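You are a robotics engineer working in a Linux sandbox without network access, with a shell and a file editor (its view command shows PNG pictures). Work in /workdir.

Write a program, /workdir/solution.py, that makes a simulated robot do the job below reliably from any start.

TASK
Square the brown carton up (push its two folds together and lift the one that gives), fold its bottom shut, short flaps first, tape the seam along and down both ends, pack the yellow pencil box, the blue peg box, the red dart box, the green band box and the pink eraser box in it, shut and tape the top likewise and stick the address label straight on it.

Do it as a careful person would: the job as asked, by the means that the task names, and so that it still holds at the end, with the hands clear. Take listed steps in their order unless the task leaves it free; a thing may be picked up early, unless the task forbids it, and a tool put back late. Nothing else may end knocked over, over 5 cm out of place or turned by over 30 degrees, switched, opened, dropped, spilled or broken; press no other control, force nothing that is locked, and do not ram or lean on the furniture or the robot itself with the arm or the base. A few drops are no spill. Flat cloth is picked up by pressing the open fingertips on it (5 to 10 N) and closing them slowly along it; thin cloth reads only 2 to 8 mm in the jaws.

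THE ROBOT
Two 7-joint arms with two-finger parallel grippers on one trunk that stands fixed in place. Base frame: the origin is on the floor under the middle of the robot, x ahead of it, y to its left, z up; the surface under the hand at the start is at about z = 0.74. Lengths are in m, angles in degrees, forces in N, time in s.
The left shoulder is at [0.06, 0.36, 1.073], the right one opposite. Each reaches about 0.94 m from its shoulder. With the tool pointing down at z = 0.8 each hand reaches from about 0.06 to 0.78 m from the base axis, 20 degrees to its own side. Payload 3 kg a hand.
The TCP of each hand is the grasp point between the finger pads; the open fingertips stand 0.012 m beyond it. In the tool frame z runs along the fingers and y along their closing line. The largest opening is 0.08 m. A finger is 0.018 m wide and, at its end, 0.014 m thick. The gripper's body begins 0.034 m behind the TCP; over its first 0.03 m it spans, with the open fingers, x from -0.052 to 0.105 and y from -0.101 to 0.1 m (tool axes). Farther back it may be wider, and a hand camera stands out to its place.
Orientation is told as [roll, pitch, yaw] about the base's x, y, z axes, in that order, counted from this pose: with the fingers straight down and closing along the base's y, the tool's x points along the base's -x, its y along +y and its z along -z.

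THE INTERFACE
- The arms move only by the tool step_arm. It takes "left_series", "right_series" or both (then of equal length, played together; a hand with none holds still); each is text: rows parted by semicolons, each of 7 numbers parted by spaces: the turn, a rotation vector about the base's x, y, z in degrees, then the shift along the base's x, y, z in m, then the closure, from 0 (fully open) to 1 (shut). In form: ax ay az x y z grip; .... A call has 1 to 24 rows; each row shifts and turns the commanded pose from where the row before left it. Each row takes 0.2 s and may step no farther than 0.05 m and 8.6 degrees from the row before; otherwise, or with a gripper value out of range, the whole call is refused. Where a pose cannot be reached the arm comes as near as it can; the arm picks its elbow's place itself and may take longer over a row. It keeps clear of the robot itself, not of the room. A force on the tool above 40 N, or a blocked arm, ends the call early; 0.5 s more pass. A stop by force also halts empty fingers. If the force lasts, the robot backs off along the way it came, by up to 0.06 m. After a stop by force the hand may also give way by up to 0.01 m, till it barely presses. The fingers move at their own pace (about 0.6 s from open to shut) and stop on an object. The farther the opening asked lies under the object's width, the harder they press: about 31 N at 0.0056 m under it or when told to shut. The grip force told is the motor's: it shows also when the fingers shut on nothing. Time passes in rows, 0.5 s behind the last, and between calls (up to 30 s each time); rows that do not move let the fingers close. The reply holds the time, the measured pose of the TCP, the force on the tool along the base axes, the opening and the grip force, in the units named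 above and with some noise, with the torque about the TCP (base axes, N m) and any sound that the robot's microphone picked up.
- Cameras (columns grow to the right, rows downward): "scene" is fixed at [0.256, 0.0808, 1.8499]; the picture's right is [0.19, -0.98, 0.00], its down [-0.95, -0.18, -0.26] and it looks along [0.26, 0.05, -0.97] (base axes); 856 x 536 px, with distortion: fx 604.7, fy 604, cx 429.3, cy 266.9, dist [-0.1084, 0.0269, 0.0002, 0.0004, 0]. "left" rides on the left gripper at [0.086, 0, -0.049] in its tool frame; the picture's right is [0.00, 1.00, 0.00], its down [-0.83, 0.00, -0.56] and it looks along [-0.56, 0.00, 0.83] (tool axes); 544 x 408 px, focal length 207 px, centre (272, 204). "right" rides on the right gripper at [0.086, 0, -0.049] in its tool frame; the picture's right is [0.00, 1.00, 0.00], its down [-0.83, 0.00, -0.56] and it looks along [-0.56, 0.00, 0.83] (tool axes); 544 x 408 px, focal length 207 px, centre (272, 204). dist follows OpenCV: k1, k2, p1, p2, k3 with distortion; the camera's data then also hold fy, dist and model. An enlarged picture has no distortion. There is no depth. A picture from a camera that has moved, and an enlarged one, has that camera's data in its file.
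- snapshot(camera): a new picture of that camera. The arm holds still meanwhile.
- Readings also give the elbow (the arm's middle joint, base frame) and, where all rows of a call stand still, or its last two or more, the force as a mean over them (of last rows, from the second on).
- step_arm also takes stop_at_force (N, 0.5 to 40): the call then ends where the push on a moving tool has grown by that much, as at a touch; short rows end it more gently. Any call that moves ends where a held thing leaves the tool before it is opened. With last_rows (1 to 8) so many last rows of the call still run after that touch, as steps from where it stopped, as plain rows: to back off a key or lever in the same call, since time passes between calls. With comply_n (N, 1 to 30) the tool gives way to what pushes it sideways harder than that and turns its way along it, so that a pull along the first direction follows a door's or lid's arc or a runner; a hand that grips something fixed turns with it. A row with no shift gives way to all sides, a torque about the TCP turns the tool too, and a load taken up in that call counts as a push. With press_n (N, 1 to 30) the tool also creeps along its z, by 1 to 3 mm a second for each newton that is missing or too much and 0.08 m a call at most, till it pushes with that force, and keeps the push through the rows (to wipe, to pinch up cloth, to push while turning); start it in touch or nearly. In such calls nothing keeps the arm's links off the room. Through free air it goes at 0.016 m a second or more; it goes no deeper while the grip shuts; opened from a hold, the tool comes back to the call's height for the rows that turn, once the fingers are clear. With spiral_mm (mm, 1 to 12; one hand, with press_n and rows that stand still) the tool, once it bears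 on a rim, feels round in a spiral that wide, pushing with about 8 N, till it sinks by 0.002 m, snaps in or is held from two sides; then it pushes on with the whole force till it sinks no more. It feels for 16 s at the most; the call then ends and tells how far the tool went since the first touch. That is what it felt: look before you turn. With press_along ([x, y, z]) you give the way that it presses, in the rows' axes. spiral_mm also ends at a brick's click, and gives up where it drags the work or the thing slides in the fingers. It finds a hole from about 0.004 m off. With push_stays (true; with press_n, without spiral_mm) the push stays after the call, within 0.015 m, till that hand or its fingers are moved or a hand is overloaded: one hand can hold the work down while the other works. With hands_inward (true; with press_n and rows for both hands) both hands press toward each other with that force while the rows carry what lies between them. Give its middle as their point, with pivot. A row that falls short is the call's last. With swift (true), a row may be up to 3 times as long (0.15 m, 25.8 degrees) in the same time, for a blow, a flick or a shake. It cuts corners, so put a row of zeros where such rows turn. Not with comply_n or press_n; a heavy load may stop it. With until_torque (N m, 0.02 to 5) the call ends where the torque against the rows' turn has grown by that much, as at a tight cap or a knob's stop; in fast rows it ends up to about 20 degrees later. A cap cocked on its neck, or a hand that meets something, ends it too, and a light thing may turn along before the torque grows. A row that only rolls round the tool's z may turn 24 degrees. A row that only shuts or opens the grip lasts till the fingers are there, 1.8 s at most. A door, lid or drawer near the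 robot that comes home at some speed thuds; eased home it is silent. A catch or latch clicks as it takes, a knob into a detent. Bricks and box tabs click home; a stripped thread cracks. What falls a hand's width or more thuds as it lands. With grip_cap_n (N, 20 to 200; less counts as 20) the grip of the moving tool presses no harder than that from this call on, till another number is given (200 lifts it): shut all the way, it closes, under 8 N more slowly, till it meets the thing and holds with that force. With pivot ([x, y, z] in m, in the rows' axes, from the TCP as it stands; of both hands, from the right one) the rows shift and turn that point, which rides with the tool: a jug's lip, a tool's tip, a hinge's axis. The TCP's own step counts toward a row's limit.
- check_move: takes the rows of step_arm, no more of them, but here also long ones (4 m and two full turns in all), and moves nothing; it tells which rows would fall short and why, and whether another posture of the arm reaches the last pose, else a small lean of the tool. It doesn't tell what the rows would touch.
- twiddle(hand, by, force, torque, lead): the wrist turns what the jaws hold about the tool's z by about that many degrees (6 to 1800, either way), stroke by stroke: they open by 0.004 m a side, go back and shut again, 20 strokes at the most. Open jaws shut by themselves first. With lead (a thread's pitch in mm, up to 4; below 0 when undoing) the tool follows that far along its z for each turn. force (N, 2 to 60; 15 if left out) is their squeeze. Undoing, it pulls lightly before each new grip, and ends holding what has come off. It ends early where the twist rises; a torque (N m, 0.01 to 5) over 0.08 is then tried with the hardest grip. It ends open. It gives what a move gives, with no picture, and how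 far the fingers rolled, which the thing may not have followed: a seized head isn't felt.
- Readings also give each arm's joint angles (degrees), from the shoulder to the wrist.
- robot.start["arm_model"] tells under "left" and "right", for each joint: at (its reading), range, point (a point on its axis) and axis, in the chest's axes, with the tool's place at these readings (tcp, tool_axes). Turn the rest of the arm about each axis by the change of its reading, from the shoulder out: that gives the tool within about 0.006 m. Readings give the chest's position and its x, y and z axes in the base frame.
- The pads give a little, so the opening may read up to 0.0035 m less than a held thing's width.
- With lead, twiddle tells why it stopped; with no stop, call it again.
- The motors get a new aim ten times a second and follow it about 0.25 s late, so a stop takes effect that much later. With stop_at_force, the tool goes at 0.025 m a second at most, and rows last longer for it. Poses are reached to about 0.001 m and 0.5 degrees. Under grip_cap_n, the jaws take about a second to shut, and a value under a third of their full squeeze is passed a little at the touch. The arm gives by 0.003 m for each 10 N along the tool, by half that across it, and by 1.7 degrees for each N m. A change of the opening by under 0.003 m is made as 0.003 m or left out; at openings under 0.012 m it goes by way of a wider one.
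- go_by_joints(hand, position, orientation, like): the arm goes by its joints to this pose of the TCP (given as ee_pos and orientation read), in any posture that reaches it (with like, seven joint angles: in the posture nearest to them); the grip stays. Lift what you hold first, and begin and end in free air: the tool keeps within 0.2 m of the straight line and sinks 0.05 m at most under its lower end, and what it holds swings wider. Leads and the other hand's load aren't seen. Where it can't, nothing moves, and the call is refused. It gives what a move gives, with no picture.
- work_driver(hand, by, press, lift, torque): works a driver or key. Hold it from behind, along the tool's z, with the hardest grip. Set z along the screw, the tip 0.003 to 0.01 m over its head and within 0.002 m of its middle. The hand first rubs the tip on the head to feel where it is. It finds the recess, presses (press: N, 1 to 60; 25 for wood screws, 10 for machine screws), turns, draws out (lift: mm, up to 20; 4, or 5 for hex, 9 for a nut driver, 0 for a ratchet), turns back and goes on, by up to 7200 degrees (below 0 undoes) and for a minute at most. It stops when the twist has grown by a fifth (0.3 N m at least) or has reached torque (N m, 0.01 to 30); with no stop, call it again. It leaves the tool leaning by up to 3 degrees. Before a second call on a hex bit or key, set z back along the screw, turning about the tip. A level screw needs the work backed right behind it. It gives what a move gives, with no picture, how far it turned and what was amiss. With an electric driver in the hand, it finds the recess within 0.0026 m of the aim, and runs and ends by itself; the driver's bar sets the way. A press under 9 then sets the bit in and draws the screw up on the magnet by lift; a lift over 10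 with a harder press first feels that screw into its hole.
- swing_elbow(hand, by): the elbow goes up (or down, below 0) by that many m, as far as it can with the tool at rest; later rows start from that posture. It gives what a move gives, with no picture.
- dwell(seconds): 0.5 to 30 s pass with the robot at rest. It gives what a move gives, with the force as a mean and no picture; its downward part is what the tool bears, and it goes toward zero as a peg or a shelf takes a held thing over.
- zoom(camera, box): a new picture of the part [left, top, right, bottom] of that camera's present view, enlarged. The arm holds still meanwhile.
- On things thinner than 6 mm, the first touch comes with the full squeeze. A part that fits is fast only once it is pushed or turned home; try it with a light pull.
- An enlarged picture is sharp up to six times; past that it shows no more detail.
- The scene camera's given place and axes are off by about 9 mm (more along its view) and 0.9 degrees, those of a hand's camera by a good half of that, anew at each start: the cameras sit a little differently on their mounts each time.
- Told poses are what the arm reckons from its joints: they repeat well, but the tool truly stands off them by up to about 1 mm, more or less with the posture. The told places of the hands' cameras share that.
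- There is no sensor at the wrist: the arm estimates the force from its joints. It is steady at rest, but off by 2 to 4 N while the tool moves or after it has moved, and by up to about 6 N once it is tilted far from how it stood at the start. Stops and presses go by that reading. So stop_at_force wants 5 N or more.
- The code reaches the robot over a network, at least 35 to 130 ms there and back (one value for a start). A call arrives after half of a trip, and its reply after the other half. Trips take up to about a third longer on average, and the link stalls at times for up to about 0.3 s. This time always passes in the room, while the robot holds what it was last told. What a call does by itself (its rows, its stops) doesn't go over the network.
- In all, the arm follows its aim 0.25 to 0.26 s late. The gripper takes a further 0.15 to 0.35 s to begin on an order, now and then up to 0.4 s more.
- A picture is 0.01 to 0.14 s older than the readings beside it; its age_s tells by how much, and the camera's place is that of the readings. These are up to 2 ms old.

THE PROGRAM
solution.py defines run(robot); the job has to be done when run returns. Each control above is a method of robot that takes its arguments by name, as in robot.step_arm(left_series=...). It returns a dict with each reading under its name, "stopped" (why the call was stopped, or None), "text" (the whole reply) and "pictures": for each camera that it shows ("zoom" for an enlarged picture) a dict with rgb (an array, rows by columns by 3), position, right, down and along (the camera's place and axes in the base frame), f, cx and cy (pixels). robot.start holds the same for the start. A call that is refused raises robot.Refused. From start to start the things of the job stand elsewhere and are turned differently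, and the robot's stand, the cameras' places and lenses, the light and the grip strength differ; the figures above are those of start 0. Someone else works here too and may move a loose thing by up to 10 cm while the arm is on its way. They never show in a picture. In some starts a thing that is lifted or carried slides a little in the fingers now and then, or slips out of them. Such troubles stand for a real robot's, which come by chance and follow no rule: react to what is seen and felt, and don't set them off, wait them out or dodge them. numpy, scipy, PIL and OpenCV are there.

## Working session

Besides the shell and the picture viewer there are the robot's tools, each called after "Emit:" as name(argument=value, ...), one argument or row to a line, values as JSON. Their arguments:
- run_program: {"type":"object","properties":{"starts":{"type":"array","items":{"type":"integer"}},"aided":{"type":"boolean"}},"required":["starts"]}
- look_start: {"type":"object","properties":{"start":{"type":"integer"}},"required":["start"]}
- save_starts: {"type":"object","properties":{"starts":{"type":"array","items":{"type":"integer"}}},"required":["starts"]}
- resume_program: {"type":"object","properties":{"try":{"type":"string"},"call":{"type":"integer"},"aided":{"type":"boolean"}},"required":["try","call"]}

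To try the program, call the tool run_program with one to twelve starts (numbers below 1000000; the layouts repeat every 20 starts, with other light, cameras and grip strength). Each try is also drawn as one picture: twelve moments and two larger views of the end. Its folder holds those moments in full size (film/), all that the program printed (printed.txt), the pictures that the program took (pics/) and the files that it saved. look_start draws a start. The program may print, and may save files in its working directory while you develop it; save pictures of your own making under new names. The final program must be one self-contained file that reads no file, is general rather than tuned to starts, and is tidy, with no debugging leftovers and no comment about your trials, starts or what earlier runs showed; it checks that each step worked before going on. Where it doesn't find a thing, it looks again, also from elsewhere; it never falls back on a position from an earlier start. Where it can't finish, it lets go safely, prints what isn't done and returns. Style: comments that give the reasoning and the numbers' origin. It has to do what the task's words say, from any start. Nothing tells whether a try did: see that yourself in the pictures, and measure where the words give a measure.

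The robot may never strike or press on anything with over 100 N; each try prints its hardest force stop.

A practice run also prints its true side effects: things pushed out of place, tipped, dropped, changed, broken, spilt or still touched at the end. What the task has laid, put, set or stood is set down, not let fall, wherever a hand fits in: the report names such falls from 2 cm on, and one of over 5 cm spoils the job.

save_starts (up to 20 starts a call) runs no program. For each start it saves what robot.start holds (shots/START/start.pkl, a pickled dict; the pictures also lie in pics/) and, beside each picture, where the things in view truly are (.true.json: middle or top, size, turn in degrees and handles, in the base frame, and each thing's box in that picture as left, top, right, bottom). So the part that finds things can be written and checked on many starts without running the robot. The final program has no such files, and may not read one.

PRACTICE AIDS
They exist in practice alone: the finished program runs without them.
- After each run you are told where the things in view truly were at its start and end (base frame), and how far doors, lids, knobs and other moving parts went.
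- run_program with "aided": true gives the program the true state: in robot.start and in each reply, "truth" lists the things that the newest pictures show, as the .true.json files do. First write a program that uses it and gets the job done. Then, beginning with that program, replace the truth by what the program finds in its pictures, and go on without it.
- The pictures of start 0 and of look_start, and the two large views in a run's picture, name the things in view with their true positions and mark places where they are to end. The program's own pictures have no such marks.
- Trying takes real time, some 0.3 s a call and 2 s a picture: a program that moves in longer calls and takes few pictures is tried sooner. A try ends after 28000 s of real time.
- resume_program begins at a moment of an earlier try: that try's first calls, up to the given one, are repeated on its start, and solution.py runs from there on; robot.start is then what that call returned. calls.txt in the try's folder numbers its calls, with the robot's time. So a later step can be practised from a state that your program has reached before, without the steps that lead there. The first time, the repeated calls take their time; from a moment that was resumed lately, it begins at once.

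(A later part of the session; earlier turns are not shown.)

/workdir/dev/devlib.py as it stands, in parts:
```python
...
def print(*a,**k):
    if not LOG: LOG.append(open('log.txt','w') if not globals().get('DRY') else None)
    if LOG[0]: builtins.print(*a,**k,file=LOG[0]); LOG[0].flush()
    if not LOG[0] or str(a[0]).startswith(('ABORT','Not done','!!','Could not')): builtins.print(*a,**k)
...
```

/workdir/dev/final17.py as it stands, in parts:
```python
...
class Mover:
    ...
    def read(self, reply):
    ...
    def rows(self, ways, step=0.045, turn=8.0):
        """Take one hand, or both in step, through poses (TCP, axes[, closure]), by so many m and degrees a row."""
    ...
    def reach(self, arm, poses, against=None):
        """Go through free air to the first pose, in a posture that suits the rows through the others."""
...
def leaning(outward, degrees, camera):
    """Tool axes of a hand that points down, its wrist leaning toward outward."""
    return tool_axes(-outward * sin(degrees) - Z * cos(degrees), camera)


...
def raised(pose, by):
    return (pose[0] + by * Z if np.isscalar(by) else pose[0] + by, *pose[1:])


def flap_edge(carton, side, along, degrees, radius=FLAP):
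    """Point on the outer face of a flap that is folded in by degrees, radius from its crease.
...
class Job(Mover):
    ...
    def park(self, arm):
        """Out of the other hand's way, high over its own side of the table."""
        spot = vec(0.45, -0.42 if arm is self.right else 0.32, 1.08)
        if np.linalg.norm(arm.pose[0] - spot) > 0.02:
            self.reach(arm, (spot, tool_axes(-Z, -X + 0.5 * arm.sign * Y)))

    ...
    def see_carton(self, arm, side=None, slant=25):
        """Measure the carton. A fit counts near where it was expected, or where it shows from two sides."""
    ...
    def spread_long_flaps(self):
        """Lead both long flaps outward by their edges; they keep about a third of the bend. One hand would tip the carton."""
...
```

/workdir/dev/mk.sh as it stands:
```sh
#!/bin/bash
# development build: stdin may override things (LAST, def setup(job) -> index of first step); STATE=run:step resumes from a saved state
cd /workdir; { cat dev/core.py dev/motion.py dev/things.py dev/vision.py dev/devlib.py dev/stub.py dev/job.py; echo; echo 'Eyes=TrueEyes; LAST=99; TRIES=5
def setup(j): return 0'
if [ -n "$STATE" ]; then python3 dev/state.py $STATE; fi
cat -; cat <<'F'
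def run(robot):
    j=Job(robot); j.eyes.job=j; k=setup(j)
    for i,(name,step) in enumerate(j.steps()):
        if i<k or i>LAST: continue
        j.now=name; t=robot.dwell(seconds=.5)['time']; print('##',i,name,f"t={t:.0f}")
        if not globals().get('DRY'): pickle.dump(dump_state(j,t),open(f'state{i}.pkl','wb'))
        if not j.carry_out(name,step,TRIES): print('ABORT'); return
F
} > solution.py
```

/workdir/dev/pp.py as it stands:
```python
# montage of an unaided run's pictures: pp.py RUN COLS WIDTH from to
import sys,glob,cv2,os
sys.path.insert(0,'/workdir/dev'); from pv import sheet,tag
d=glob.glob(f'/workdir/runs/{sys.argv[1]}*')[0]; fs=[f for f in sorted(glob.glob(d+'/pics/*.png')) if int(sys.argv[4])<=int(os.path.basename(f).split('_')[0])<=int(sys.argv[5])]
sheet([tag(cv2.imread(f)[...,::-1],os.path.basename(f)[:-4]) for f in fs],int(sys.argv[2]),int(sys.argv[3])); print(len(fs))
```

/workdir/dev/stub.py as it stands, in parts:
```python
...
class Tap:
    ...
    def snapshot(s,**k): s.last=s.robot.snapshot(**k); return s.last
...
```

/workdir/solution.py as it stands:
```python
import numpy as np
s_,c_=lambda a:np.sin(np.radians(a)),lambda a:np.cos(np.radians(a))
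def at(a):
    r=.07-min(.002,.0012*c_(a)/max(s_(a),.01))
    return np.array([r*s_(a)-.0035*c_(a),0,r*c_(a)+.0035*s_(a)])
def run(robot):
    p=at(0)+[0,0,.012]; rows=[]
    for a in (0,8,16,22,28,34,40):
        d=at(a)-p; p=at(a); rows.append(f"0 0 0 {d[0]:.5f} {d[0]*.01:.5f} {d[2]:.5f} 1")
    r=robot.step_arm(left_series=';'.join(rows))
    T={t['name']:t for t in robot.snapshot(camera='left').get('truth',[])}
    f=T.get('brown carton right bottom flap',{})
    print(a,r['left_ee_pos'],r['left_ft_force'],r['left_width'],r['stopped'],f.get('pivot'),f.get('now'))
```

Emit:
resume_program(
  try="142_start238",
  call=64,
  aided=true,
)

```text
start 238: the program ran to its end; ended at 153 s after 2 calls; force stops 0; side effects: kit carton right bottom is still touched; picture: runs/146_start238/film.png
truly, at the start (base frame, m): brown carton middle [0.463, -0.007, 0.742], turned -121.0 degrees; yellow pencil box middle [0.343, 0.403, 0.754], turned 8.0 degrees; brown carton inside top [0.429, 0.013, 0.813], turned -121.0 degrees; blue peg box middle [0.352, 0.318, 0.76], turned 8.0 degrees; red dart box middle [0.366, 0.235, 0.755], turned 8.0 degrees; green band box middle [0.456, 0.383, 0.761], turned 8.0 degrees; pink eraser box middle [0.469, 0.283, 0.757], turned 8.0 degrees; address label middle [0.469, -0.472, 0.815], turned -83.0 degrees; brown carton back wall middle [0.392, -0.127, 0.751], turned to 178.0 degrees (shut 90.0, open 0.0); brown carton back bottom flap middle [0.322, -0.085, 0.751], turned to 0.0 degrees (shut 90.0, open 0.0); brown carton left wall middle [0.479, 0.019, 0.748], turned to 2.0 degrees (shut 90.0, open 0.0); brown carton front bottom flap middle [0.393, 0.035, 0.742], turned to 0.0 degrees (shut 90.0, open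 0.0); brown carton left bottom flap middle [0.412, 0.059, 0.748], turned to 0.0 degrees (shut 90.0, open 0.0); brown carton back top flap middle [0.462, -0.169, 0.751], turned to 0.0 degrees (shut 90.0, open 0.0); brown carton front top flap middle [0.533, -0.048, 0.742], turned to 0.0 degrees (shut 90.0, open 0.0); brown carton left top flap middle [0.545, -0.021, 0.748], turned to 0.0 degrees (shut 90.0, open 0.0)
truly, at the end (base frame, m): brown carton middle [0.476, 0.131, 0.856], turned -176.0 degrees; brown carton inside top [0.481, 0.059, 0.896], turned -176.0 degrees; address label middle [0.469, -0.472, 0.815], turned -83.0 degrees; brown carton right bottom flap middle [0.396, 0.052, 0.927], turned to 37.0 degrees (shut 90.0, open 0.0); brown carton front bottom flap middle [0.476, 0.131, 0.938], turned to -1.1 degrees (shut 90.0, open 0.0); brown carton back bottom flap middle [0.477, -0.013, 0.938], turned to -0.7 degrees (shut 90.0, open 0.0); brown carton left bottom flap middle [0.549, 0.066, 0.919], turned to 54.7 degrees (shut 90.0, open 0.0); brown carton back wall middle [0.477, -0.013, 0.856], turned to 94.0 degrees (shut 90.0, open 0.0); brown carton left wall middle [0.578, 0.066, 0.856], turned to 86.0 degrees (shut 90.0, open 0.0); brown carton front top flap middle [0.476, 0.13, 0.775], turned to 0.5 degrees (shut 90.0, open 0.0); brown carton back top flap middle [0.477, -0.012, 0.775], turned to 1.4 degrees (shut 90.0, open 0.0); brown carton left top flap middle [0.578, 0.066, 0.779], turned to 0.0 degrees (shut 90.0, open 0.0); label feeder middle [0.495, -0.469, 0.777], turned -83.0 degrees; red tape gun middle [0.468, -0.313, 0.769], turned -1.0 degrees; grey stock tray middle [0.401, 0.325, 0.746], turned 8.0 degrees; carton leaflet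 middle [0.79, 0.03, 0.873], turned -89.0 degrees
truly, parts that move: brown carton back wall turns from 90 (shut) to 0 (open) degrees: 178 at the start, 93.1 to 178 on the way, 94 at the end; brown carton back bottom flap turns from 90 (shut) to 0 (open) degrees: 0 at the start, -0.7 to 0 on the way, -0.7 at the end; brown carton left wall turns from 90 (shut) to 0 (open) degrees: 2 at the start, 2 to 86.9 on the way, 86 at the end; brown carton front bottom flap turns from 90 (shut) to 0 (open) degrees: 0 at the start, -1.1 to 0 on the way, -1.1 at the end; brown carton left bottom flap turns from 90 (shut) to 0 (open) degrees: 0 at the start, 0 to 54.8 on the way, 54.7 at the end; brown carton back top flap turns from 90 (shut) to 0 (open) degrees: 0 at the start, 0 to 1.4 on the way, 1.4 at the end; brown carton front top flap turns from 90 (shut) to 0 (open) degrees: 0 at the start, 0 to 1.3 on the way, 0.5 at the end; brown carton left top flap turns from 90 (shut) to 0 (open) degrees: 0 at the start, 0 to 0 on the way, 0 at the end
40 [0.4111, 0.0665, 0.967] [-3.7, -1.7, 8.0] 0.0 None [0.375, 0.052, 0.898] 36.9
```

```bash
cd /workdir && cat dev/sway2.sh; cat dev/lg.sh; cat dev/devlib.py | head -60; for r in 136 137 138 139 140; do echo == $r; ls -d runs/${r}_*; tail -n 32 runs/${r}_*/solution.py | head -22 | cut -c1-220; done | head -150
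```

```text
#!/bin/bash
# dev build that resumes 127_start224 (call 307 or 202) with the carton standing top up; $1 = first step, stdin = extra code
cd /workdir; { python3 - <<E
import pickle
s=pickle.load(open('/workdir/runs/133_start224/state1.pkl','rb')); s['carton']=None; s['job']['work_x']=${WX:-.47}
print(f'ST=pickle.loads({pickle.dumps(s)!r})')
E
cat <<E
def setup(j):
    load_state(j,ST)
    for a in j.arms: a.pose=a.measured; a.grip=float(np.clip(1-a.width/.08,0,1))
    j.keep(Carton(.47,.068,-6,3,STANDING,[[55,55,0,0],[0]*4])); j.see_carton(j.left); extra(j); return $1
def extra(j): pass
E
cat -; } | bash dev/mk.sh
#!/bin/bash
# lg.sh RUN_startK 'from pattern' N : N lines of the log from the first match on
grep -v '!way' /workdir/runs/$1/log.txt | awk -v p="$2" 'f||$0~p{f=1;print}' | head -n ${3:-30} | cut -c1-${4:-165}


# ---- development aids (left out of the final file)
np.set_printoptions(precision=4, suppress=True, linewidth=200)
A=vec; T0=TABLE
import builtins
LOG=[]
def print(*a,**k):
    if not LOG: LOG.append(open('log.txt','w') if not globals().get('DRY') else None)
    if LOG[0]: builtins.print(*a,**k,file=LOG[0]); LOG[0].flush()
    if not LOG[0] or str(a[0]).startswith(('ABORT','Not done','!!','Could not')): builtins.print(*a,**k)
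def f3(v,n=1): return '('+','.join(f'{x:.{n}f}' for x in v)+')'
def _audit(s,lines):
    for arm,line in lines.items():
        path=arm.follow(arm.joints,[arm.pose]+line); r=s.room(arm,path,False).min(1)
        if len(lines)>1: r=r[:4]
        if 'square' in s.now: r[2]=1
        if r.min()<.0 and getattr(s,'warned',0)<6: s.warned=getattr(s,'warned',0)+1; print('  !audit',arm.name,'lim/wall/free/own/other',f3(r,2),f3(line[-1][0],3),f3(path[-1],0))
Mover.audit=_audit
def _pn(s,arm,o,c,poses,against):
    if len(c)==0: print('  !plan',arm.name,'no IK',f3(poses[0][0],3))
    elif c.max()<.4:
        k=c.argmax(); P=arm.follow(o[k],poses); r=s.room(arm,P,False,against); print('  !plan',arm.name,sys._getframe(2).f_code.co_name,f3(r.min(1),2),f3(r.argmin(1)/max(1,len(P)-1),1),f3(o[k],0),'->',f3(P[r.min(0).argmin()],0))
import sys
Mover.plan_note=_pn
Mover.way_note=lambda s,arm,q: np.abs(q-arm.joints).max()>4 and print('  !way',arm.name,f3(q,0),f3(arm.joints,0))
def _show(s,tag='',*arms):
    print(f'[{tag}]'+''.join(f" |{a.name[0].upper()} {f3(a.measured[0]*1000,0)} e{f3((a.measured[0]-a.pose[0])*1000)} F{f3(a.force)} w{a.width*1000:.1f}" for a in arms or s.arms),*s.sounds); s.sounds.clear()
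Mover.show=_show
def _look(s,p,w=0.5,c='scene'):
    if c=='scene':
        if not hasattr(s,'cam'): s.cam=s.robot.start.get('pictures',{}).get('scene') or s.robot.snapshot(camera='scene')['pictures']['scene']
        k=s.cam
    else:
        P,R=getattr(s,c).measured; k=dict(position=P+R@A(.086,0,-.049),right=R@Y,down=R@A(-.827,0,-.562),along=R@A(-.562,0,.827),f=206.9,cx=272,cy=204)
    d=np.asarray(p)-k['position']; z=d@k['along']; u=k['cx']+k['f']*(d@k['right'])/z; v=k['cy']+k['f']*(d@k['down'])/z; a=k['f']*w/2/z
    W,H=(856,536) if c=='scene' else (544,408); a=min(a,W/2); b=a*H/W
    u=min(max(u,a),W-a); v=min(max(v,b),H-b)
    r=s.robot.zoom(camera=c,box=[int(max(0,u-a)),int(max(0,v-b)),int(min(W,u+a)),int(min(H,v+b))])
    s.truth={t['name'].replace('brown carton ',''):t for t in r.get('truth',[])}
    T=s.truth; print('   ',{k.replace(' flap','').replace('bottom','b').replace('top','t'):v['now'] for k,v in T.items() if 'now' in v and(abs(v['now'])>2.5 and abs(v['now']-90)>1.5)}, [T['brown carton'][k] for k in('centre','yaw','tilt')] if 'brown carton' in T else '')
    return r['pictures']['zoom']
Mover.look=_look
Mover.q=lambda s: print('   q',f3(s.left.joints,0),f3(s.right.joints,0))
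def dump_state(j,t):
    d={k:v for k,v in vars(j).items() if k not in('robot','eyes','left','right','arms','carton','cam','truth','others','carton_view','trails')}
    return dict(t=t,job=d,carton=j.carton and vars(j.carton),arms=[(a.pose,a.grip,a.load) for a in j.arms],cams={k:dict(vars(c)) for k,c in j.eyes.cameras.items()},n=j.eyes.n,known=j.eyes.known)
def load_state(j,s):
    vars(j).update(s['job']); j.eyes.n,j.eyes.known=s['n'],s['known']
    for k,c in s['cams'].items(): vars(j.eyes.cameras[k]).update(c)
    if s['carton']: j.carton=Carton(**{k:s['carton'][k] for k in("x", "y", "yaw", "skew", "stance", "flaps")})
    for a,v in zip(j.arms,s['arms']): a.pose,a.grip,a.load=v
    if s['carton']: j.see_carton(j.left)
== 136
runs/136_start224
                ("stick the label on", self.label),
                ("take the hands clear", lambda: [self.park(arm) for arm in self.arms])]

Eyes=TrueEyes; LAST=99; TRIES=5
def setup(j): return 0
ST=pickle.loads(b'\x80\x04\x95?\x19\x00\x00\x00\x00\x00\x00}\x94(\x8c\x01t\x94G@I\xd9\x99\x99\x99\x99\x9a\x8c\x03job\x94}\x94(\x8c\x05chest\x94\x8c\x16numpy._core.multiarray\x94\x8c\x0c_reconstruct\x94\x93\x94\x8c\x05num
def setup(j):
    load_state(j,ST)
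    for a in j.arms: a.pose=a.measured; a.grip=float(np.clip(1-a.width/.08,0,1))
    j.keep(Carton(.47,.05,-2,0,STANDING,[[0]*4,[90]*4])); j.see_carton(j.left); extra(j); return 99
def extra(j): pass
def tr(j,tag):
    T={}
    for cam in('left','right'): T.update({t['name'].replace('brown carton ',''):t for t in j.robot.snapshot(camera=cam).get('truth',[])})
    g=lambda k,f:T.get(k,{}).get(f)
    print('!!',tag,'F',f3(j.left.force),f3(j.right.force),'front',g('front top flap','now'),g('front top flap','pivot'),'back',g('back top flap','now'),g('back top flap','pivot'),'tilt',g('brown carton','tilt'))
def extra(j):
    arm,carton=j.left,j.carton
    j.view(j.right,carton.centre,unit(carton.n+carton.s),50,.4,.4)
    side, R = 3, leaning(carton.s, 12, carton.s)
    at=lambda a:(flap_edge(carton, side, 0, a) - R @ TIP_EDGE, R, SHUT)
    j.reach(arm,[raised(at(4),.05),at(4),at(-25)]); j.line(arm,raised(at(4),.012))
== 137
runs/137_start224
def setup(j):
    load_state(j,ST)
    for a in j.arms: a.pose=a.measured; a.grip=float(np.clip(1-a.width/.08,0,1))
    j.keep(Carton(.47,.05,-2,0,STANDING,[[0]*4,[90]*4])); j.see_carton(j.left); extra(j); return 12
def extra(j): pass
def tr(j,tag):
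    T={}
    for cam in('left','right'): T.update({t['name'].replace('brown carton ',''):t for t in j.robot.snapshot(camera=cam).get('truth',[])})
    g=lambda k,f:T.get(k,{}).get(f)
    print('!!',tag,'F',f3(j.left.force),f3(j.right.force),'front',g('front top flap','now'),g('front top flap','pivot'),'back',g('back top flap','now'),g('back top flap','pivot'),'tilt',g('brown carton','tilt'))
def extra(j):
    carton=j.carton; print('!!',carton.flaps[0])
    def at(arm,a):
        outward=arm.sign*carton.n; R=leaning(outward,10,outward)
        return flap_edge(carton, 2 if arm is j.right else 3, 0, a) - R @ TIP, R, SHUT
    print('!! sign',j.left.sign,j.right.sign)
    st={j.right:carton.flaps[0,2],j.left:carton.flaps[0,3]}
    for arm in j.arms: j.reach(arm,[raised(at(arm,st[arm]),.05),at(arm,0),at(arm,-20)])
    j.rows({arm:raised(at(arm,st[arm]),.012) for arm in j.arms})
    j.rows({arm:at(arm,st[arm]) for arm in j.arms},step=.012); j.wait(); tr(j,'on')
    for a in (-9,-18,-9,-4):
        j.rows({arm:at(arm,a) for arm in j.arms},step=.012); j.wait(); tr(j,a)
== 138
runs/138_start224
                self.let_go()
        return False

    def steps(self):
        return [("look round", self.survey),
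                ("square the carton", self.square),
                ("stand it bottom up", self.stand_up),
                ("fold the bottom shut", self.fold_shut),
                ("tape the bottom", self.tape),
                ("lay the carton down", self.lay_down),
                ("stand it top up", self.stand_up),
                *[("pack the " + name, lambda name=name: self.pack(name)) for name in BOXES],
                ("fold the top shut", self.fold_shut),
                ("tape the top", self.tape),
                ("stick the label on", self.label),
                ("take the hands clear", lambda: [self.park(arm) for arm in self.arms])]

Eyes=TrueEyes; LAST=99; TRIES=5
def setup(j): return 0
ST=pickle.loads(b'\x80\x04\x95?\x19\x00\x00\x00\x00\x00\x00}\x94(\x8c\x01t\x94G@I\xd9\x99\x99\x99\x99\x9a\x8c\x03job\x94}\x94(\x8c\x05chest\x94\x8c\x16numpy._core.multiarray\x94\x8c\x0c_reconstruct\x94\x93\x94\x8c\x05num
def setup(j):
    load_state(j,ST)
== 139
runs/139_start224
                *[("pack the " + name, lambda name=name: self.pack(name)) for name in BOXES],
                ("fold the top shut", self.fold_shut),
                ("tape the top", self.tape),
                ("stick the label on", self.label),
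                ("take the hands clear", lambda: [self.park(arm) for arm in self.arms])]

Eyes=TrueEyes; LAST=99; TRIES=5
def setup(j): return 0
ST=pickle.loads(b'\x80\x04\x95?\x19\x00\x00\x00\x00\x00\x00}\x94(\x8c\x01t\x94G@I\xd9\x99\x99\x99\x99\x9a\x8c\x03job\x94}\x94(\x8c\x05chest\x94\x8c\x16numpy._core.multiarray\x94\x8c\x0c_reconstruct\x94\x93\x94\x8c\x05num
def setup(j):
    load_state(j,ST)
    for a in j.arms: a.pose=a.measured; a.grip=float(np.clip(1-a.width/.08,0,1))
    j.keep(Carton(.47,.068,-6,3,STANDING,[[55,55,0,0],[0]*4])); j.see_carton(j.left); extra(j); return 99
def extra(j): pass
def extra(j):
    left=j.left
    for op,err in ((.08,.002),(.07,.002),(.08,-.005),(.08,.005),(.07,-.005),(.07,.005),(.08,-.008),(.08,.008)):
        carton=j.see_carton(left); n=carton.n
        hold=(carton.centre+carton.s*err-n*0.033+Z*(SHORT_CREASE+0.0135),leaning(-n,5,-n),closure(op))
        j.reach(left,[raised(hold,.08),hold,raised(hold,.1)]); j.line(left,raised(hold,.05)); j.line(left,hold,step=.01); j.wait()
        T={}
        for cam in('left','scene'): T.update({t['name'].replace('brown carton ',''):t for t in j.robot.snapshot(camera=cam).get('truth',[])})
== 140
runs/140_start224
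                *[("pack the " + name, lambda name=name: self.pack(name)) for name in BOXES],
                ("fold the top shut", self.fold_shut),
                ("tape the top", self.tape),
                ("stick the label on", self.label),
                ("take the hands clear", lambda: [self.park(arm) for arm in self.arms])]

Eyes=TrueEyes; LAST=99; TRIES=5
def setup(j): return 0
ST=pickle.loads(b'\x80\x04\x95?\x19\x00\x00\x00\x00\x00\x00}\x94(\x8c\x01t\x94G@I\xd9\x99\x99\x99\x99\x9a\x8c\x03job\x94}\x94(\x8c\x05chest\x94\x8c\x16numpy._core.multiarray\x94\x8c\x0c_reconstruct\x94\x93\x94\x8c\x05num
def setup(j):
    load_state(j,ST)
    for a in j.arms: a.pose=a.measured; a.grip=float(np.clip(1-a.width/.08,0,1))
    j.keep(Carton(.47,.068,-6,3,STANDING,[[55,55,0,0],[0]*4])); j.see_carton(j.left); extra(j); return 99
def extra(j): pass
def extra(j):
    left=j.left
    for op,err in ((.08,0),(.08,-.003),(.08,.003),(.08,-.005),(.08,.005),(.08,-.007),(.08,.007),(.08,-.009)):
        carton=j.see_carton(left); n=carton.m
        hold=(carton.centre+carton.s*err-n*0.033+Z*(SHORT_CREASE+0.0135),leaning(-n,5,-n),closure(op))
        j.reach(left,[raised(hold,.08),hold,raised(hold,.1)]); j.line(left,raised(hold,.05)); j.line(left,hold,step=.01); j.wait()
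        T={}
        for cam in('left','scene'): T.update({t['name'].replace('brown carton ',''):t for t in j.robot.snapshot(camera=cam).get('truth',[])})
```

```bash
cd /workdir && bash dev/sway.sh 12 <<'E'
LAST=13
def tr(j,tag):
    T={}
    for cam in('left','right','scene'): T.update({t['name'].replace('brown carton ',''):t for t in j.robot.snapshot(camera=cam).get('truth',[])})
    g=lambda k,f:T.get(k,{}).get(f)
    print('!!',tag,'front',g('front top flap','now'),g('front top flap','pivot'),'back',g('back top flap','now'),g('back top flap','pivot'))
def extra(j):
    tr(j,'before'); j.spread_long_flaps(); tr(j,'spread')
    carton=j.carton
    def at(arm,a):
        R=leaning(arm.sign*carton.n,10,arm.sign*carton.n)
        return flap_edge(carton,2 if arm is j.right else 3,0,a)-R@TIP,R,SHUT
    for arm in j.arms: j.reach(arm,[raised(at(arm,-4),.05),at(arm,0),at(arm,25)])
    j.rows({arm:raised(at(arm,-4),.012) for arm in j.arms})
    j.rows({j.right:[at(j.right,a) for a in(-4,6,16,26,16,9)]+[raised(at(j.right,9),.05)],j.left:[at(j.left,a) for a in(-4,-4,-4,-4,-4,-4)]+[raised(at(j.left,-4),.05)]},step=.008)
    j.park(j.right); j.see_carton(j.left); tr(j,'right bent in')
E
```

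```text
(no output)
```

Emit:
resume_program(
  try="127_start224",
  call=307,
  aided=true,
)

```text
start 224: the program ran to its end; ended at 906 s after 165 calls; force stops 1, the hardest at 45 N; side effects: none; picture: runs/147_start224/film.png
truly, at the start (base frame, m): brown carton middle [0.434, 0.097, 0.742], turned -90.0 degrees; yellow pencil box middle [0.47, 0.457, 0.754], turned 65.0 degrees; brown carton inside top [0.394, 0.097, 0.813], turned -90.0 degrees; blue peg box middle [0.546, 0.419, 0.76], turned 65.0 degrees; red dart box middle [0.624, 0.386, 0.755], turned 65.0 degrees; green band box middle [0.548, 0.541, 0.761], turned 65.0 degrees; pink eraser box middle [0.638, 0.499, 0.757], turned 65.0 degrees; address label middle [0.487, -0.437, 0.815], turned -61.0 degrees; brown carton back top flap middle [0.515, -0.043, 0.751], turned to 0.0 degrees (shut 90.0, open 0.0); brown carton back wall middle [0.434, -0.043, 0.751], turned to 178.0 degrees (shut 90.0, open 0.0); brown carton back bottom flap middle [0.352, -0.043, 0.751], turned to 0.0 degrees (shut 90.0, open 0.0); red tape gun middle [0.502, -0.217, 0.769], turned -3.0 degrees; brown carton front top flap middle [0.515, 0.097, 0.742], turned to 0.0 degrees (shut 90.0, open 0.0); grey stock tray middle [0.567, 0.464, 0.746], turned 65.0 degrees; brown carton left top flap middle [0.511, 0.127, 0.748], turned to 0.0 degrees (shut 90.0, open 0.0); brown carton left wall middle [0.434, 0.127, 0.748], turned to 2.0 degrees (shut 90.0, open 0.0)
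truly, at the end (base frame, m): brown carton middle [0.471, 0.122, 0.787], turned -2.0 degrees; yellow pencil box middle [0.515, 0.046, 0.757], turned 87.0 degrees; brown carton inside top [0.469, 0.05, 0.748], turned -2.0 degrees; blue peg box middle [0.466, 0.046, 0.759], turned 88.0 degrees; red dart box middle [0.421, 0.049, 0.758], turned 88.0 degrees; green band box middle [0.513, 0.043, 0.784], turned -93.0 degrees; pink eraser box middle [0.423, 0.048, 0.782], turned 89.0 degrees; address label middle [0.487, -0.437, 0.815], turned -61.0 degrees; red tape gun middle [0.503, -0.218, 0.769], turned -3.0 degrees; brown carton right top flap middle [0.536, 0.048, 0.829], turned to 89.7 degrees (shut 90.0, open 0.0); brown carton front top flap middle [0.47, 0.086, 0.833], turned to 90.0 degrees (shut 90.0, open 0.0); brown carton right wall middle [0.571, 0.047, 0.787], turned to 89.6 degrees (shut 90.0, open 0.0); brown carton back top flap middle [0.469, 0.014, 0.833], turned to 89.9 degrees (shut 90.0, open 0.0); label feeder middle [0.51, -0.424, 0.777], turned -61.0 degrees; brown carton back wall middle [0.468, -0.021, 0.787], turned to 90.4 degrees (shut 90.0, open 0.0); brown carton right bottom flap middle [0.536, 0.048, 0.745], turned to 89.7 degrees (shut 90.0, open 0.0)
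truly, parts that move: brown carton back top flap turns from 90 (shut) to 0 (open) degrees: 0 at the start, -5.4 to 90.1 on the way, 89.9 at the end; brown carton back wall turns from 90 (shut) to 0 (open) degrees: 178 at the start, 90.4 to 178 on the way, 90.4 at the end; brown carton back bottom flap turns from 90 (shut) to 0 (open) degrees: 0 at the start, 0 to 90 on the way, 90 at the end; brown carton front top flap turns from 90 (shut) to 0 (open) degrees: 0 at the start, -1.6 to 90 on the way, 90 at the end; brown carton left top flap turns from 90 (shut) to 0 (open) degrees: 0 at the start, 0 to 108 on the way, 89.7 at the end; brown carton left wall turns from 90 (shut) to 0 (open) degrees: 2 at the start, 2 to 89.6 on the way, 89.6 at the end; brown carton right top flap turns from 90 (shut) to 0 (open) degrees: -0 at the start, -1.3 to 107.1 on the way, 89.7 at the end; brown carton right wall turns from 90 (shut) to 0 (open) degrees: 89.6 at the start, 89.6 to 89.6 on the way, 89.6 at the end
!! before front 7.0 [0.475, 0.122, 0.834] back -3.5 [0.466, -0.021, 0.833]
!! spread front -1.6 [0.475, 0.122, 0.833] back -5.4 [0.466, -0.021, 0.833]
!! right bent in front -0.8 [0.475, 0.123, 0.833] back 7.0 [0.466, -0.021, 0.833]
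Could not fold the top shut: the arm was stopped: stopped in row 10 (left hand): the force on the tool passed its limit at 45 N (the readings are from after the stop); the commanded pose is now the measured one
```

```bash
cd /workdir && cp dev/final17.py solution.py && cmp solution.py runs/142_start247/solution.py && cmp solution.py runs/141_start228/solution.py && echo identical; grep -nE '^import|^from' solution.py; sed -n 1,1005p solution.py | grep -nE '#|"""' | cut -c1-200
```

```text
identical
6:import math
7:from contextlib import suppress
8:from functools import cached_property
9:from itertools import combinations, islice, permutations
11:import cv2
12:import numpy as np
13:from scipy.optimize import least_squares
14:from scipy.spatial.transform import Rotation
1:"""Square, fold, tape, pack and label a carton with two arms, guided by the cameras on the hands.
5:"""
16:# ---------------------------------------------------------------- geometry
19:DOWN = np.diag([-1.0, 1.0, -1.0])  # tool axes at roll = pitch = yaw = 0
56:    """Rotation vector (degrees, base axes) that takes the axes a to the axes b."""
61:    """Tool axes with the fingers along z and the camera on the side of x."""
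72:    """Poses after start up to goal, in equal steps of at most step m and turn degrees."""
80:    """A step did not work; the text says what was seen or felt."""
84:    """No clear way leads to a pose; nothing has moved."""
87:# ---------------------------------------------------------------- arm model
88:# step_arm keeps the arms off each other but not off the room, and the room's wall runs
89:# close by the left shoulder. So the program carries a model of the arms and chooses, before
90:# each stretch of work, a posture from which that stretch stays clear of everything.
92:# Link lengths and ranges are those of robot.start["arm_model"] with all joints turned to zero.
97:# Balls (x, y, z, radius) that fill the right arm's outline, link by link; the left arm is its
98:# mirror image. Each list is told from the joint that carries it, the last from the TCP.
108:SHOULDER_BALLS = 6  # so many of them make up the shoulder and the upper arm,
109:ARM_BALLS = 21  # and so many the arm without its hand
113:    """Stack of rotations about the y (1) or z (2) axis."""
126:    """One arm: its model, the pose it was last told and what it carries."""
132:        self.thing, self.held = None, 0.0  # the name and the width of what the hand holds
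133:        self.load = np.zeros((0, 4))  # balls round it, in tool axes
134:        self.pose = self.grip = None  # as last told
135:        self.joints = self.measured = self.force = self.moment = self.width = self.squeeze = None  # as last read
138:        """Note what the hand holds from now on, or that it is empty."""
142:        """Origin and axes of each link, for any stack of postures."""
153:        """Centres and radii of the balls round the arm and its load."""
160:        """All postures that reach a pose, in closed form, for every second degree of the last joint."""
165:        with np.errstate(invalid="ignore"):  # out of reach gives NaN, which the last line drops
182:        """Postures along a path of rows, which the arm follows with the least turning of its joints."""
200:# ---------------------------------------------------------------- moving
204:    """Least distance between two sets of balls, for each posture of the first."""
210:    """The robot's controls in terms of poses (TCP, tool axes), with the checks that they lack."""
218:        self.wall = 0.51  # y of the room's wall: just beside the left shoulder till it has been seen
219:        self.leaflet = 0.62  # x of the leaflet's foot, likewise at its nearest
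220:        self.blocks = {}  # things that stand in the way, as (lowest corner, highest corner)
221:        self.trails = {arm: [] for arm in self.arms}  # the postures that each arm last came through
222:        self.seen = {}  # where each loose thing was last seen or held
245:        """After a call: raise what went wrong in it."""
261:        """Take one hand, or both in step, through poses (TCP, axes[, closure]), by so many m and degrees a row."""
287:        """Set the opening (m) and wait for the fingers."""
292:        """Distance from the leaflet, a sheet of 0.297 m that leans back by 27 degrees."""
297:        """Clearance of postures, 1 being ample and 0 a touch or a joint at its end.
301:        """
305:        free = np.minimum(free, z - TABLE - 0.08)  # the label feeder is the tallest of the low things
306:        free = np.minimum(free, x + 0.2)  # what stands behind the robot is never seen
312:        own = np.minimum(own, np.linalg.norm(centres[..., SHOULDER_BALLS + 1, :] - self.chest, axis=-1) - 0.22)  # elbow and trunk
315:        # Nearer than about 0.02 m to itself the robot swings an elbow away, on the left into the wall.
320:        """Whether the straight way in joint space through postures keeps berth (m) off things. Its ends may be nearer."""
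332:        """Postures for the first pose, ranked by the clearance on the rows through the others."""
334:        q = q[(np.abs(q[:, 0]) < 100) & (np.abs(q[:, 2]) < 130)]  # upper arm neither behind the back nor wrung
341:        # A joint that whirls on a short row tells of a singular posture, where the model can't be trusted.
347:        """Go through free air to the first pose, in a posture that suits the rows through the others."""
352:            # A fast swing strays from the model by a centimetre or so: a narrow way is the second choice.
367:        """Go straight in joint space, in pieces so nearly straight for the tool that go_by_joints keeps to them."""
377:            except self.robot.Refused:  # it refuses wide turns of a loaded hand, but not their halves
387:        """Ways to the goal postures: straight, over higher poses, back by the last way, by ever wider detours."""
402:# ---------------------------------------------------------------- the things of the job
403:# Sizes are those of this carton, these boxes, this gun and this label, in m.
405:LONG, SHORT, CARD, FLAP = 0.2, 0.14, 0.0035, 0.07  # walls from crease to crease, thickness, flaps
406:SHORT_CREASE, LONG_CREASE = 0.042, 0.0455  # the flaps' creases, from the middle of the walls
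407:SLIT = 0.003  # the flaps end so far short of their walls' folds
408:RIM = LONG_CREASE + FLAP  # from there to the edge of an unfolded flap
409:LID = LONG_CREASE + CARD  # and to the face of a shut end
410:# Length, width, height; the hue and least depth of its colour; its place in the carton, along the seam toward the robot.
420:FEEDER_WIDTH, FEEDER_TOP, FEEDER_SETBACK = 0.12, TABLE + 0.075, 0.026  # its middle lies behind the label's
421:# The gun is told from its roller: along the handle toward the head, across it toward the roll.
422:GUN_GRIP = (-0.174, 0.034)  # as near to its middle of mass as the handle goes
423:GUN_TINT = (9, 0.4, 21)  # hue, least depth and spread of its red, which reaches halfway to the tape's orange
424:GUN_HANDLE = 0.022  # its thickness between the jaws
425:GUN_MIDDLE = TABLE + 0.028  # height of the handle's middle where it lies on its side
427:# Its red parts, told from the grip: the rounded handle with its bracket, and the face of the hub.
431:# The wrist leans toward the head by 8 degrees, which keeps its joints off their ends while taping.
432:GUN_IN_HAND = (rot(Y, -8) @ vec(GUN_GRIP[0], -GUN_GRIP[1], 0), rot(Y, -8))  # roller and axes, in tool axes
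437:    """The carton: flat or lying on a short wall, with the end in work toward the robot, or standing with it up.
442:    """
447:        self.depth = LID - CARD / 2 if self.flaps[1].min() > 80 else RIM  # to the other end
475:        """Middle of a wall's inner face, the way along it, its inward normal, its length and its flaps' crease."""
488:        """Walls and flaps, each as a corner and the three edges from there."""
500:# ---------------------------------------------------------------- seeing
502:CAMERA_PLACE = vec(0.086, 0, -0.049)  # in tool axes, as told
503:CAMERA_AXES = np.c_[Y, vec(-0.827, 0, -0.562), vec(-0.562, 0, 0.827)]  # right, down, along
505:MOUNT_ERROR = (0.005,) * 3 + (0.007,) * 3  # m and radians: a good half of the scene camera's told error
506:WOOD_TINT, TRAY_TINT = 0.08 + 0.24j, -0.13 - 0.06j  # the table and the grey tray in white light; see View.tint
507:# How well the carton's outline lies on edges, from 0 to 1: a clear line gives about 0.9 and cluttered
508:# ground about 0.3. A wrong guess can match half of its edges, so only more than that is sure.
510:FAINT = 0.018  # an edge counts from this change of tone a pixel on; wood grain and flutes stay under it
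514:    """What has been learnt of one hand's camera."""
517:        self.mount = np.zeros(6)  # its true less its told place and turn, in tool axes (m, radians)
518:        self.wood = np.zeros(2)  # the table's hues as it shows them
522:    """The image's values at pixels, which count from its corner; zero outside it."""
524:    at = np.resize(at, (len(at) // 1000 + 1, 1000, 2))  # remap takes no very long rows
542:    """A hand camera's picture, and the geometry that ties it to the room."""
568:        """Where the rays through pixels meet the height z."""
573:        """How far before each point its ray enters one of the slabs (-1 m if it meets none), and that face's normal."""
586:        """Which points lie in the picture, hidden neither by the slabs nor by the fingers."""
598:        """Logarithms of red over green and of green over blue, which shade leaves alone."""
603:        """The same less the table's, which takes the colour of light and camera out."""
608:        """Each pixel's colour as a complex number: its angle tells the hue, its size how far it is from grey."""
616:        """Hulls (pixels) and middles of the mask's patches that cover least to most m² at the height z, largest first."""
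627:        """The pose (see placed) that brings the outlines of some sets of points onto as many hulls; and the miss in m."""
643:        """Brightness, and two differences of colour, which count more: card on wood differs little else."""
650:        """How clear (0 to 1) an edge beside brown card is, for each of 12 directions and each pixel.
653:        """
655:        # Card is 0.045 warmer than wood.
669:        """The same, widened for a search in long steps."""
674:    """Spots that two views both show. The two rays to each must meet, which tells about the mounts."""
680:        moved = np.linalg.norm(self.spots[0] - self.spots[1], axis=1) > 25  # spots on the fingers stay put
692:    """Points along those edges of some slabs that a view shows."""
706:        # Only a step in depth or a sharp bend makes an edge; an unbent crease is just a soft line.
721:        """For each shift of the slabs, how well each point lies on an edge of its own direction."""
727:        """Find the picture's edge beside each point, up to reach pixels off, and how far it is to be trusted."""
745:    """Slope and offset of the line that most points lie on, and their share."""
754:    """Finds things in the hand cameras' pictures. Each finder gives None where it is not sure."""
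761:        """The whole picture, or an enlarged part that is size wide at point."""
773:        """Learn each camera's colours from the table, and its mount from matching spots and the flat carton."""
777:            # Wood and card are the yellowest of the large things, and of the two the wood is the cooler.
786:        """For each turn and skew the carton's best place up to far from the guess, the best fits first."""
798:        """Bring the carton's edges onto those in the views; given pairs, adjust the cameras' mounts with it."""
800:        # How far each number may be off; that counts only where the edges say little. Flaps that
801:        # are folded right down cannot move, and they leave the carton no skew.
826:        """The carton as the best of the guesses has it, near by or else anywhere; and how well it fits."""
847:            # The first guess is the expected one. Loose flaps let a wrong one gain a tenth or so by chance.
856:        """From a chart of the table: y of the wall, x of the leaflet's foot, and the spots that the tray covers."""
863:        # The median leaves out what stands over the table, as that covers other spots in each view.
871:        wall = np.median([ys[row].max() for row in wood if row.any()] or [0.51])  # it rises from the table's left edge
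879:        """The spot to grip the gun by, and the ways toward its head and out of its hub.
882:        """
896:                    fits.append((miss + 0.0007, (grip, nose - grip, out - grip)))  # a freer fit is always a little better
900:        """A box's middle, the way of its length and its size as it lies, on any of its faces."""
902:        warmer = hue + 0.13 * wrap(np.angle(WOOD_TINT, deg=True) - hue)  # its shaded sides are lit by the table
907:                    continue  # the wider range of hues also takes in other things
909:                # After a slip it may lie on its side or on another box, but a poor fit is the likelier reason.
921:        """The share of the spots that show a colour."""
925:        """Whether a box's colour shows in the carton, over 2 cm² or more."""
930:        """Whether the dark inside shows through the middle of a top that should be shut."""
936:        """The middle of the label on its feeder, and the way of its length."""
941:        for level in np.percentile(light, 99.5) * vec(0.55, 0.7, 0.85):  # it is the whitest thing, but may lie in shade
950:        """Degrees between the seam and the outer edge of the label on the carton's right flap."""
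951:        s, n = np.arange(-0.04, 0.04, 0.002), np.arange(0.028, 0.072, 0.0005)  # beside the tape, which may glare
958:        """Whether each spot differs from the card on both sides of it, as tape does: it is orange, or it glares."""
961:        return np.linalg.norm(seen[:2] - seen[2:], axis=2).min(0) > 0.055  # bare card varies by up to 0.03
964:        """The held gun's handle in tool axes: x of its front end (NaN if hidden), z of its back, and its slope.
967:        """
985:        height -= 0.01  # its rounded back stands so far over its widest part
986:        # Its end is grey, and the roll behind it is yellowish.
997:# ---------------------------------------------------------------- the job
999:TIP = vec(0, 0, 0.012)  # the fingertips, in tool axes,
1000:TIP_EDGE = vec(0.009, 0, 0.012)  # and their edge on the camera's side
1002:WORK_Y = 0.05  # here both arms reach all round the carton, between the tray and the gun
```

```bash
cd /workdir && python3 - <<'E'
import ast,re
src=open('dev/final17.py').read(); t=ast.parse(src)
names=[n.name for n in ast.walk(t) if isinstance(n,(ast.FunctionDef,ast.ClassDef))]
names+=[x.id for n in t.body if isinstance(n,ast.Assign) for tg in n.targets for x in ast.walk(tg) if isinstance(x,ast.Name)]
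print('unused:',[n for n in set(names) if len(re.findall(r'\b'+n+r'\b',src))<2 and not n.startswith('__')])
print('longest line',max(map(len,src.splitlines())))
E
for d in runs/141_* runs/142_*; do grep -v '^Done' $d/printed.txt | sed "s|^|$(basename $d): |" | cut -c1-170; done; sed -n 20,75p runs/141_start228/calls.txt >/dev/null
```

```text
unused: []
longest line 143
141_start228: Could not pack the yellow pencil box: the left arm finds no clear way to [0.51 0.05 0.96]
141_start228: Could not pack the pink eraser box: the pink eraser box has been moved
141_start231: Could not tape the top: the tape gun has slipped out of the fingers
142_start238: Could not fold the bottom shut: the arm was stopped: stopped in row 4 (left hand): the force on the tool passed its limit at 40 N (the readings are from aft
```

```bash
cd /workdir && sed -n 243,259p solution.py; grep -n "except Failed\|suppress(Failed" solution.py; ls runs/141_start228/pics | grep png | awk -F_ '$1>=335 && $1<=388' | tr '\n' ' '; python3 dev/pp.py 141_start228 5 330 345 388
```

```text
    def check(self, stopped, moved=()):
        """After a call: raise what went wrong in it."""
        if stopped:
            for arm in moved:
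                arm.pose = arm.measured
        for arm in self.arms:
            if arm.thing and (arm.width < arm.held / 2 - 0.002 or arm in moved and "left the tool" in (stopped or "")):
                thing, self.seen[arm.thing] = arm.thing, vec(*arm.measured[0][:2], TABLE + 0.02)
                arm.carry()
                raise Failed(f"the {thing} has slipped out of the fingers")
        if stopped:
            raise Failed("the arm was stopped: " + stopped)

    def wait(self, seconds=0.5):
        self.check(self.read(self.robot.dwell(seconds=seconds))["stopped"])

1259:        except Failed as failure:  # a fold that rides up a finger can jam there; backing off frees it
1850:            with suppress(Failed):
1858:            with suppress(Failed):
336_left.png 349_zoom.png 352_zoom.png 353_left.png 356_left.png 364_zoom.png 368_zoom.png 370_left.png 371_zoom.png 373_zoom.png 374_left.png 377_left.png 388_zoom.png 12
```

View /workdir/pics/m.png

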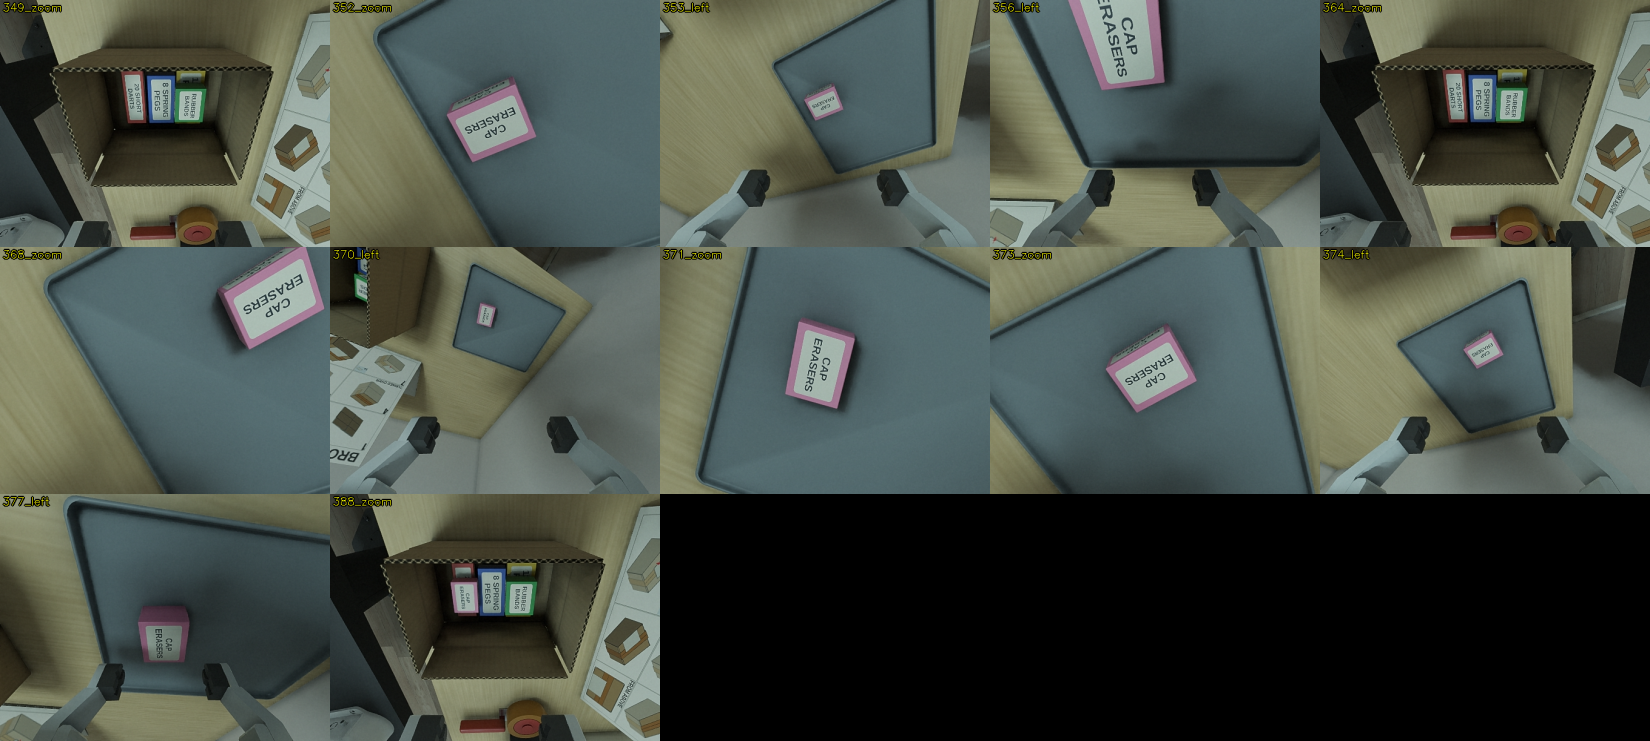

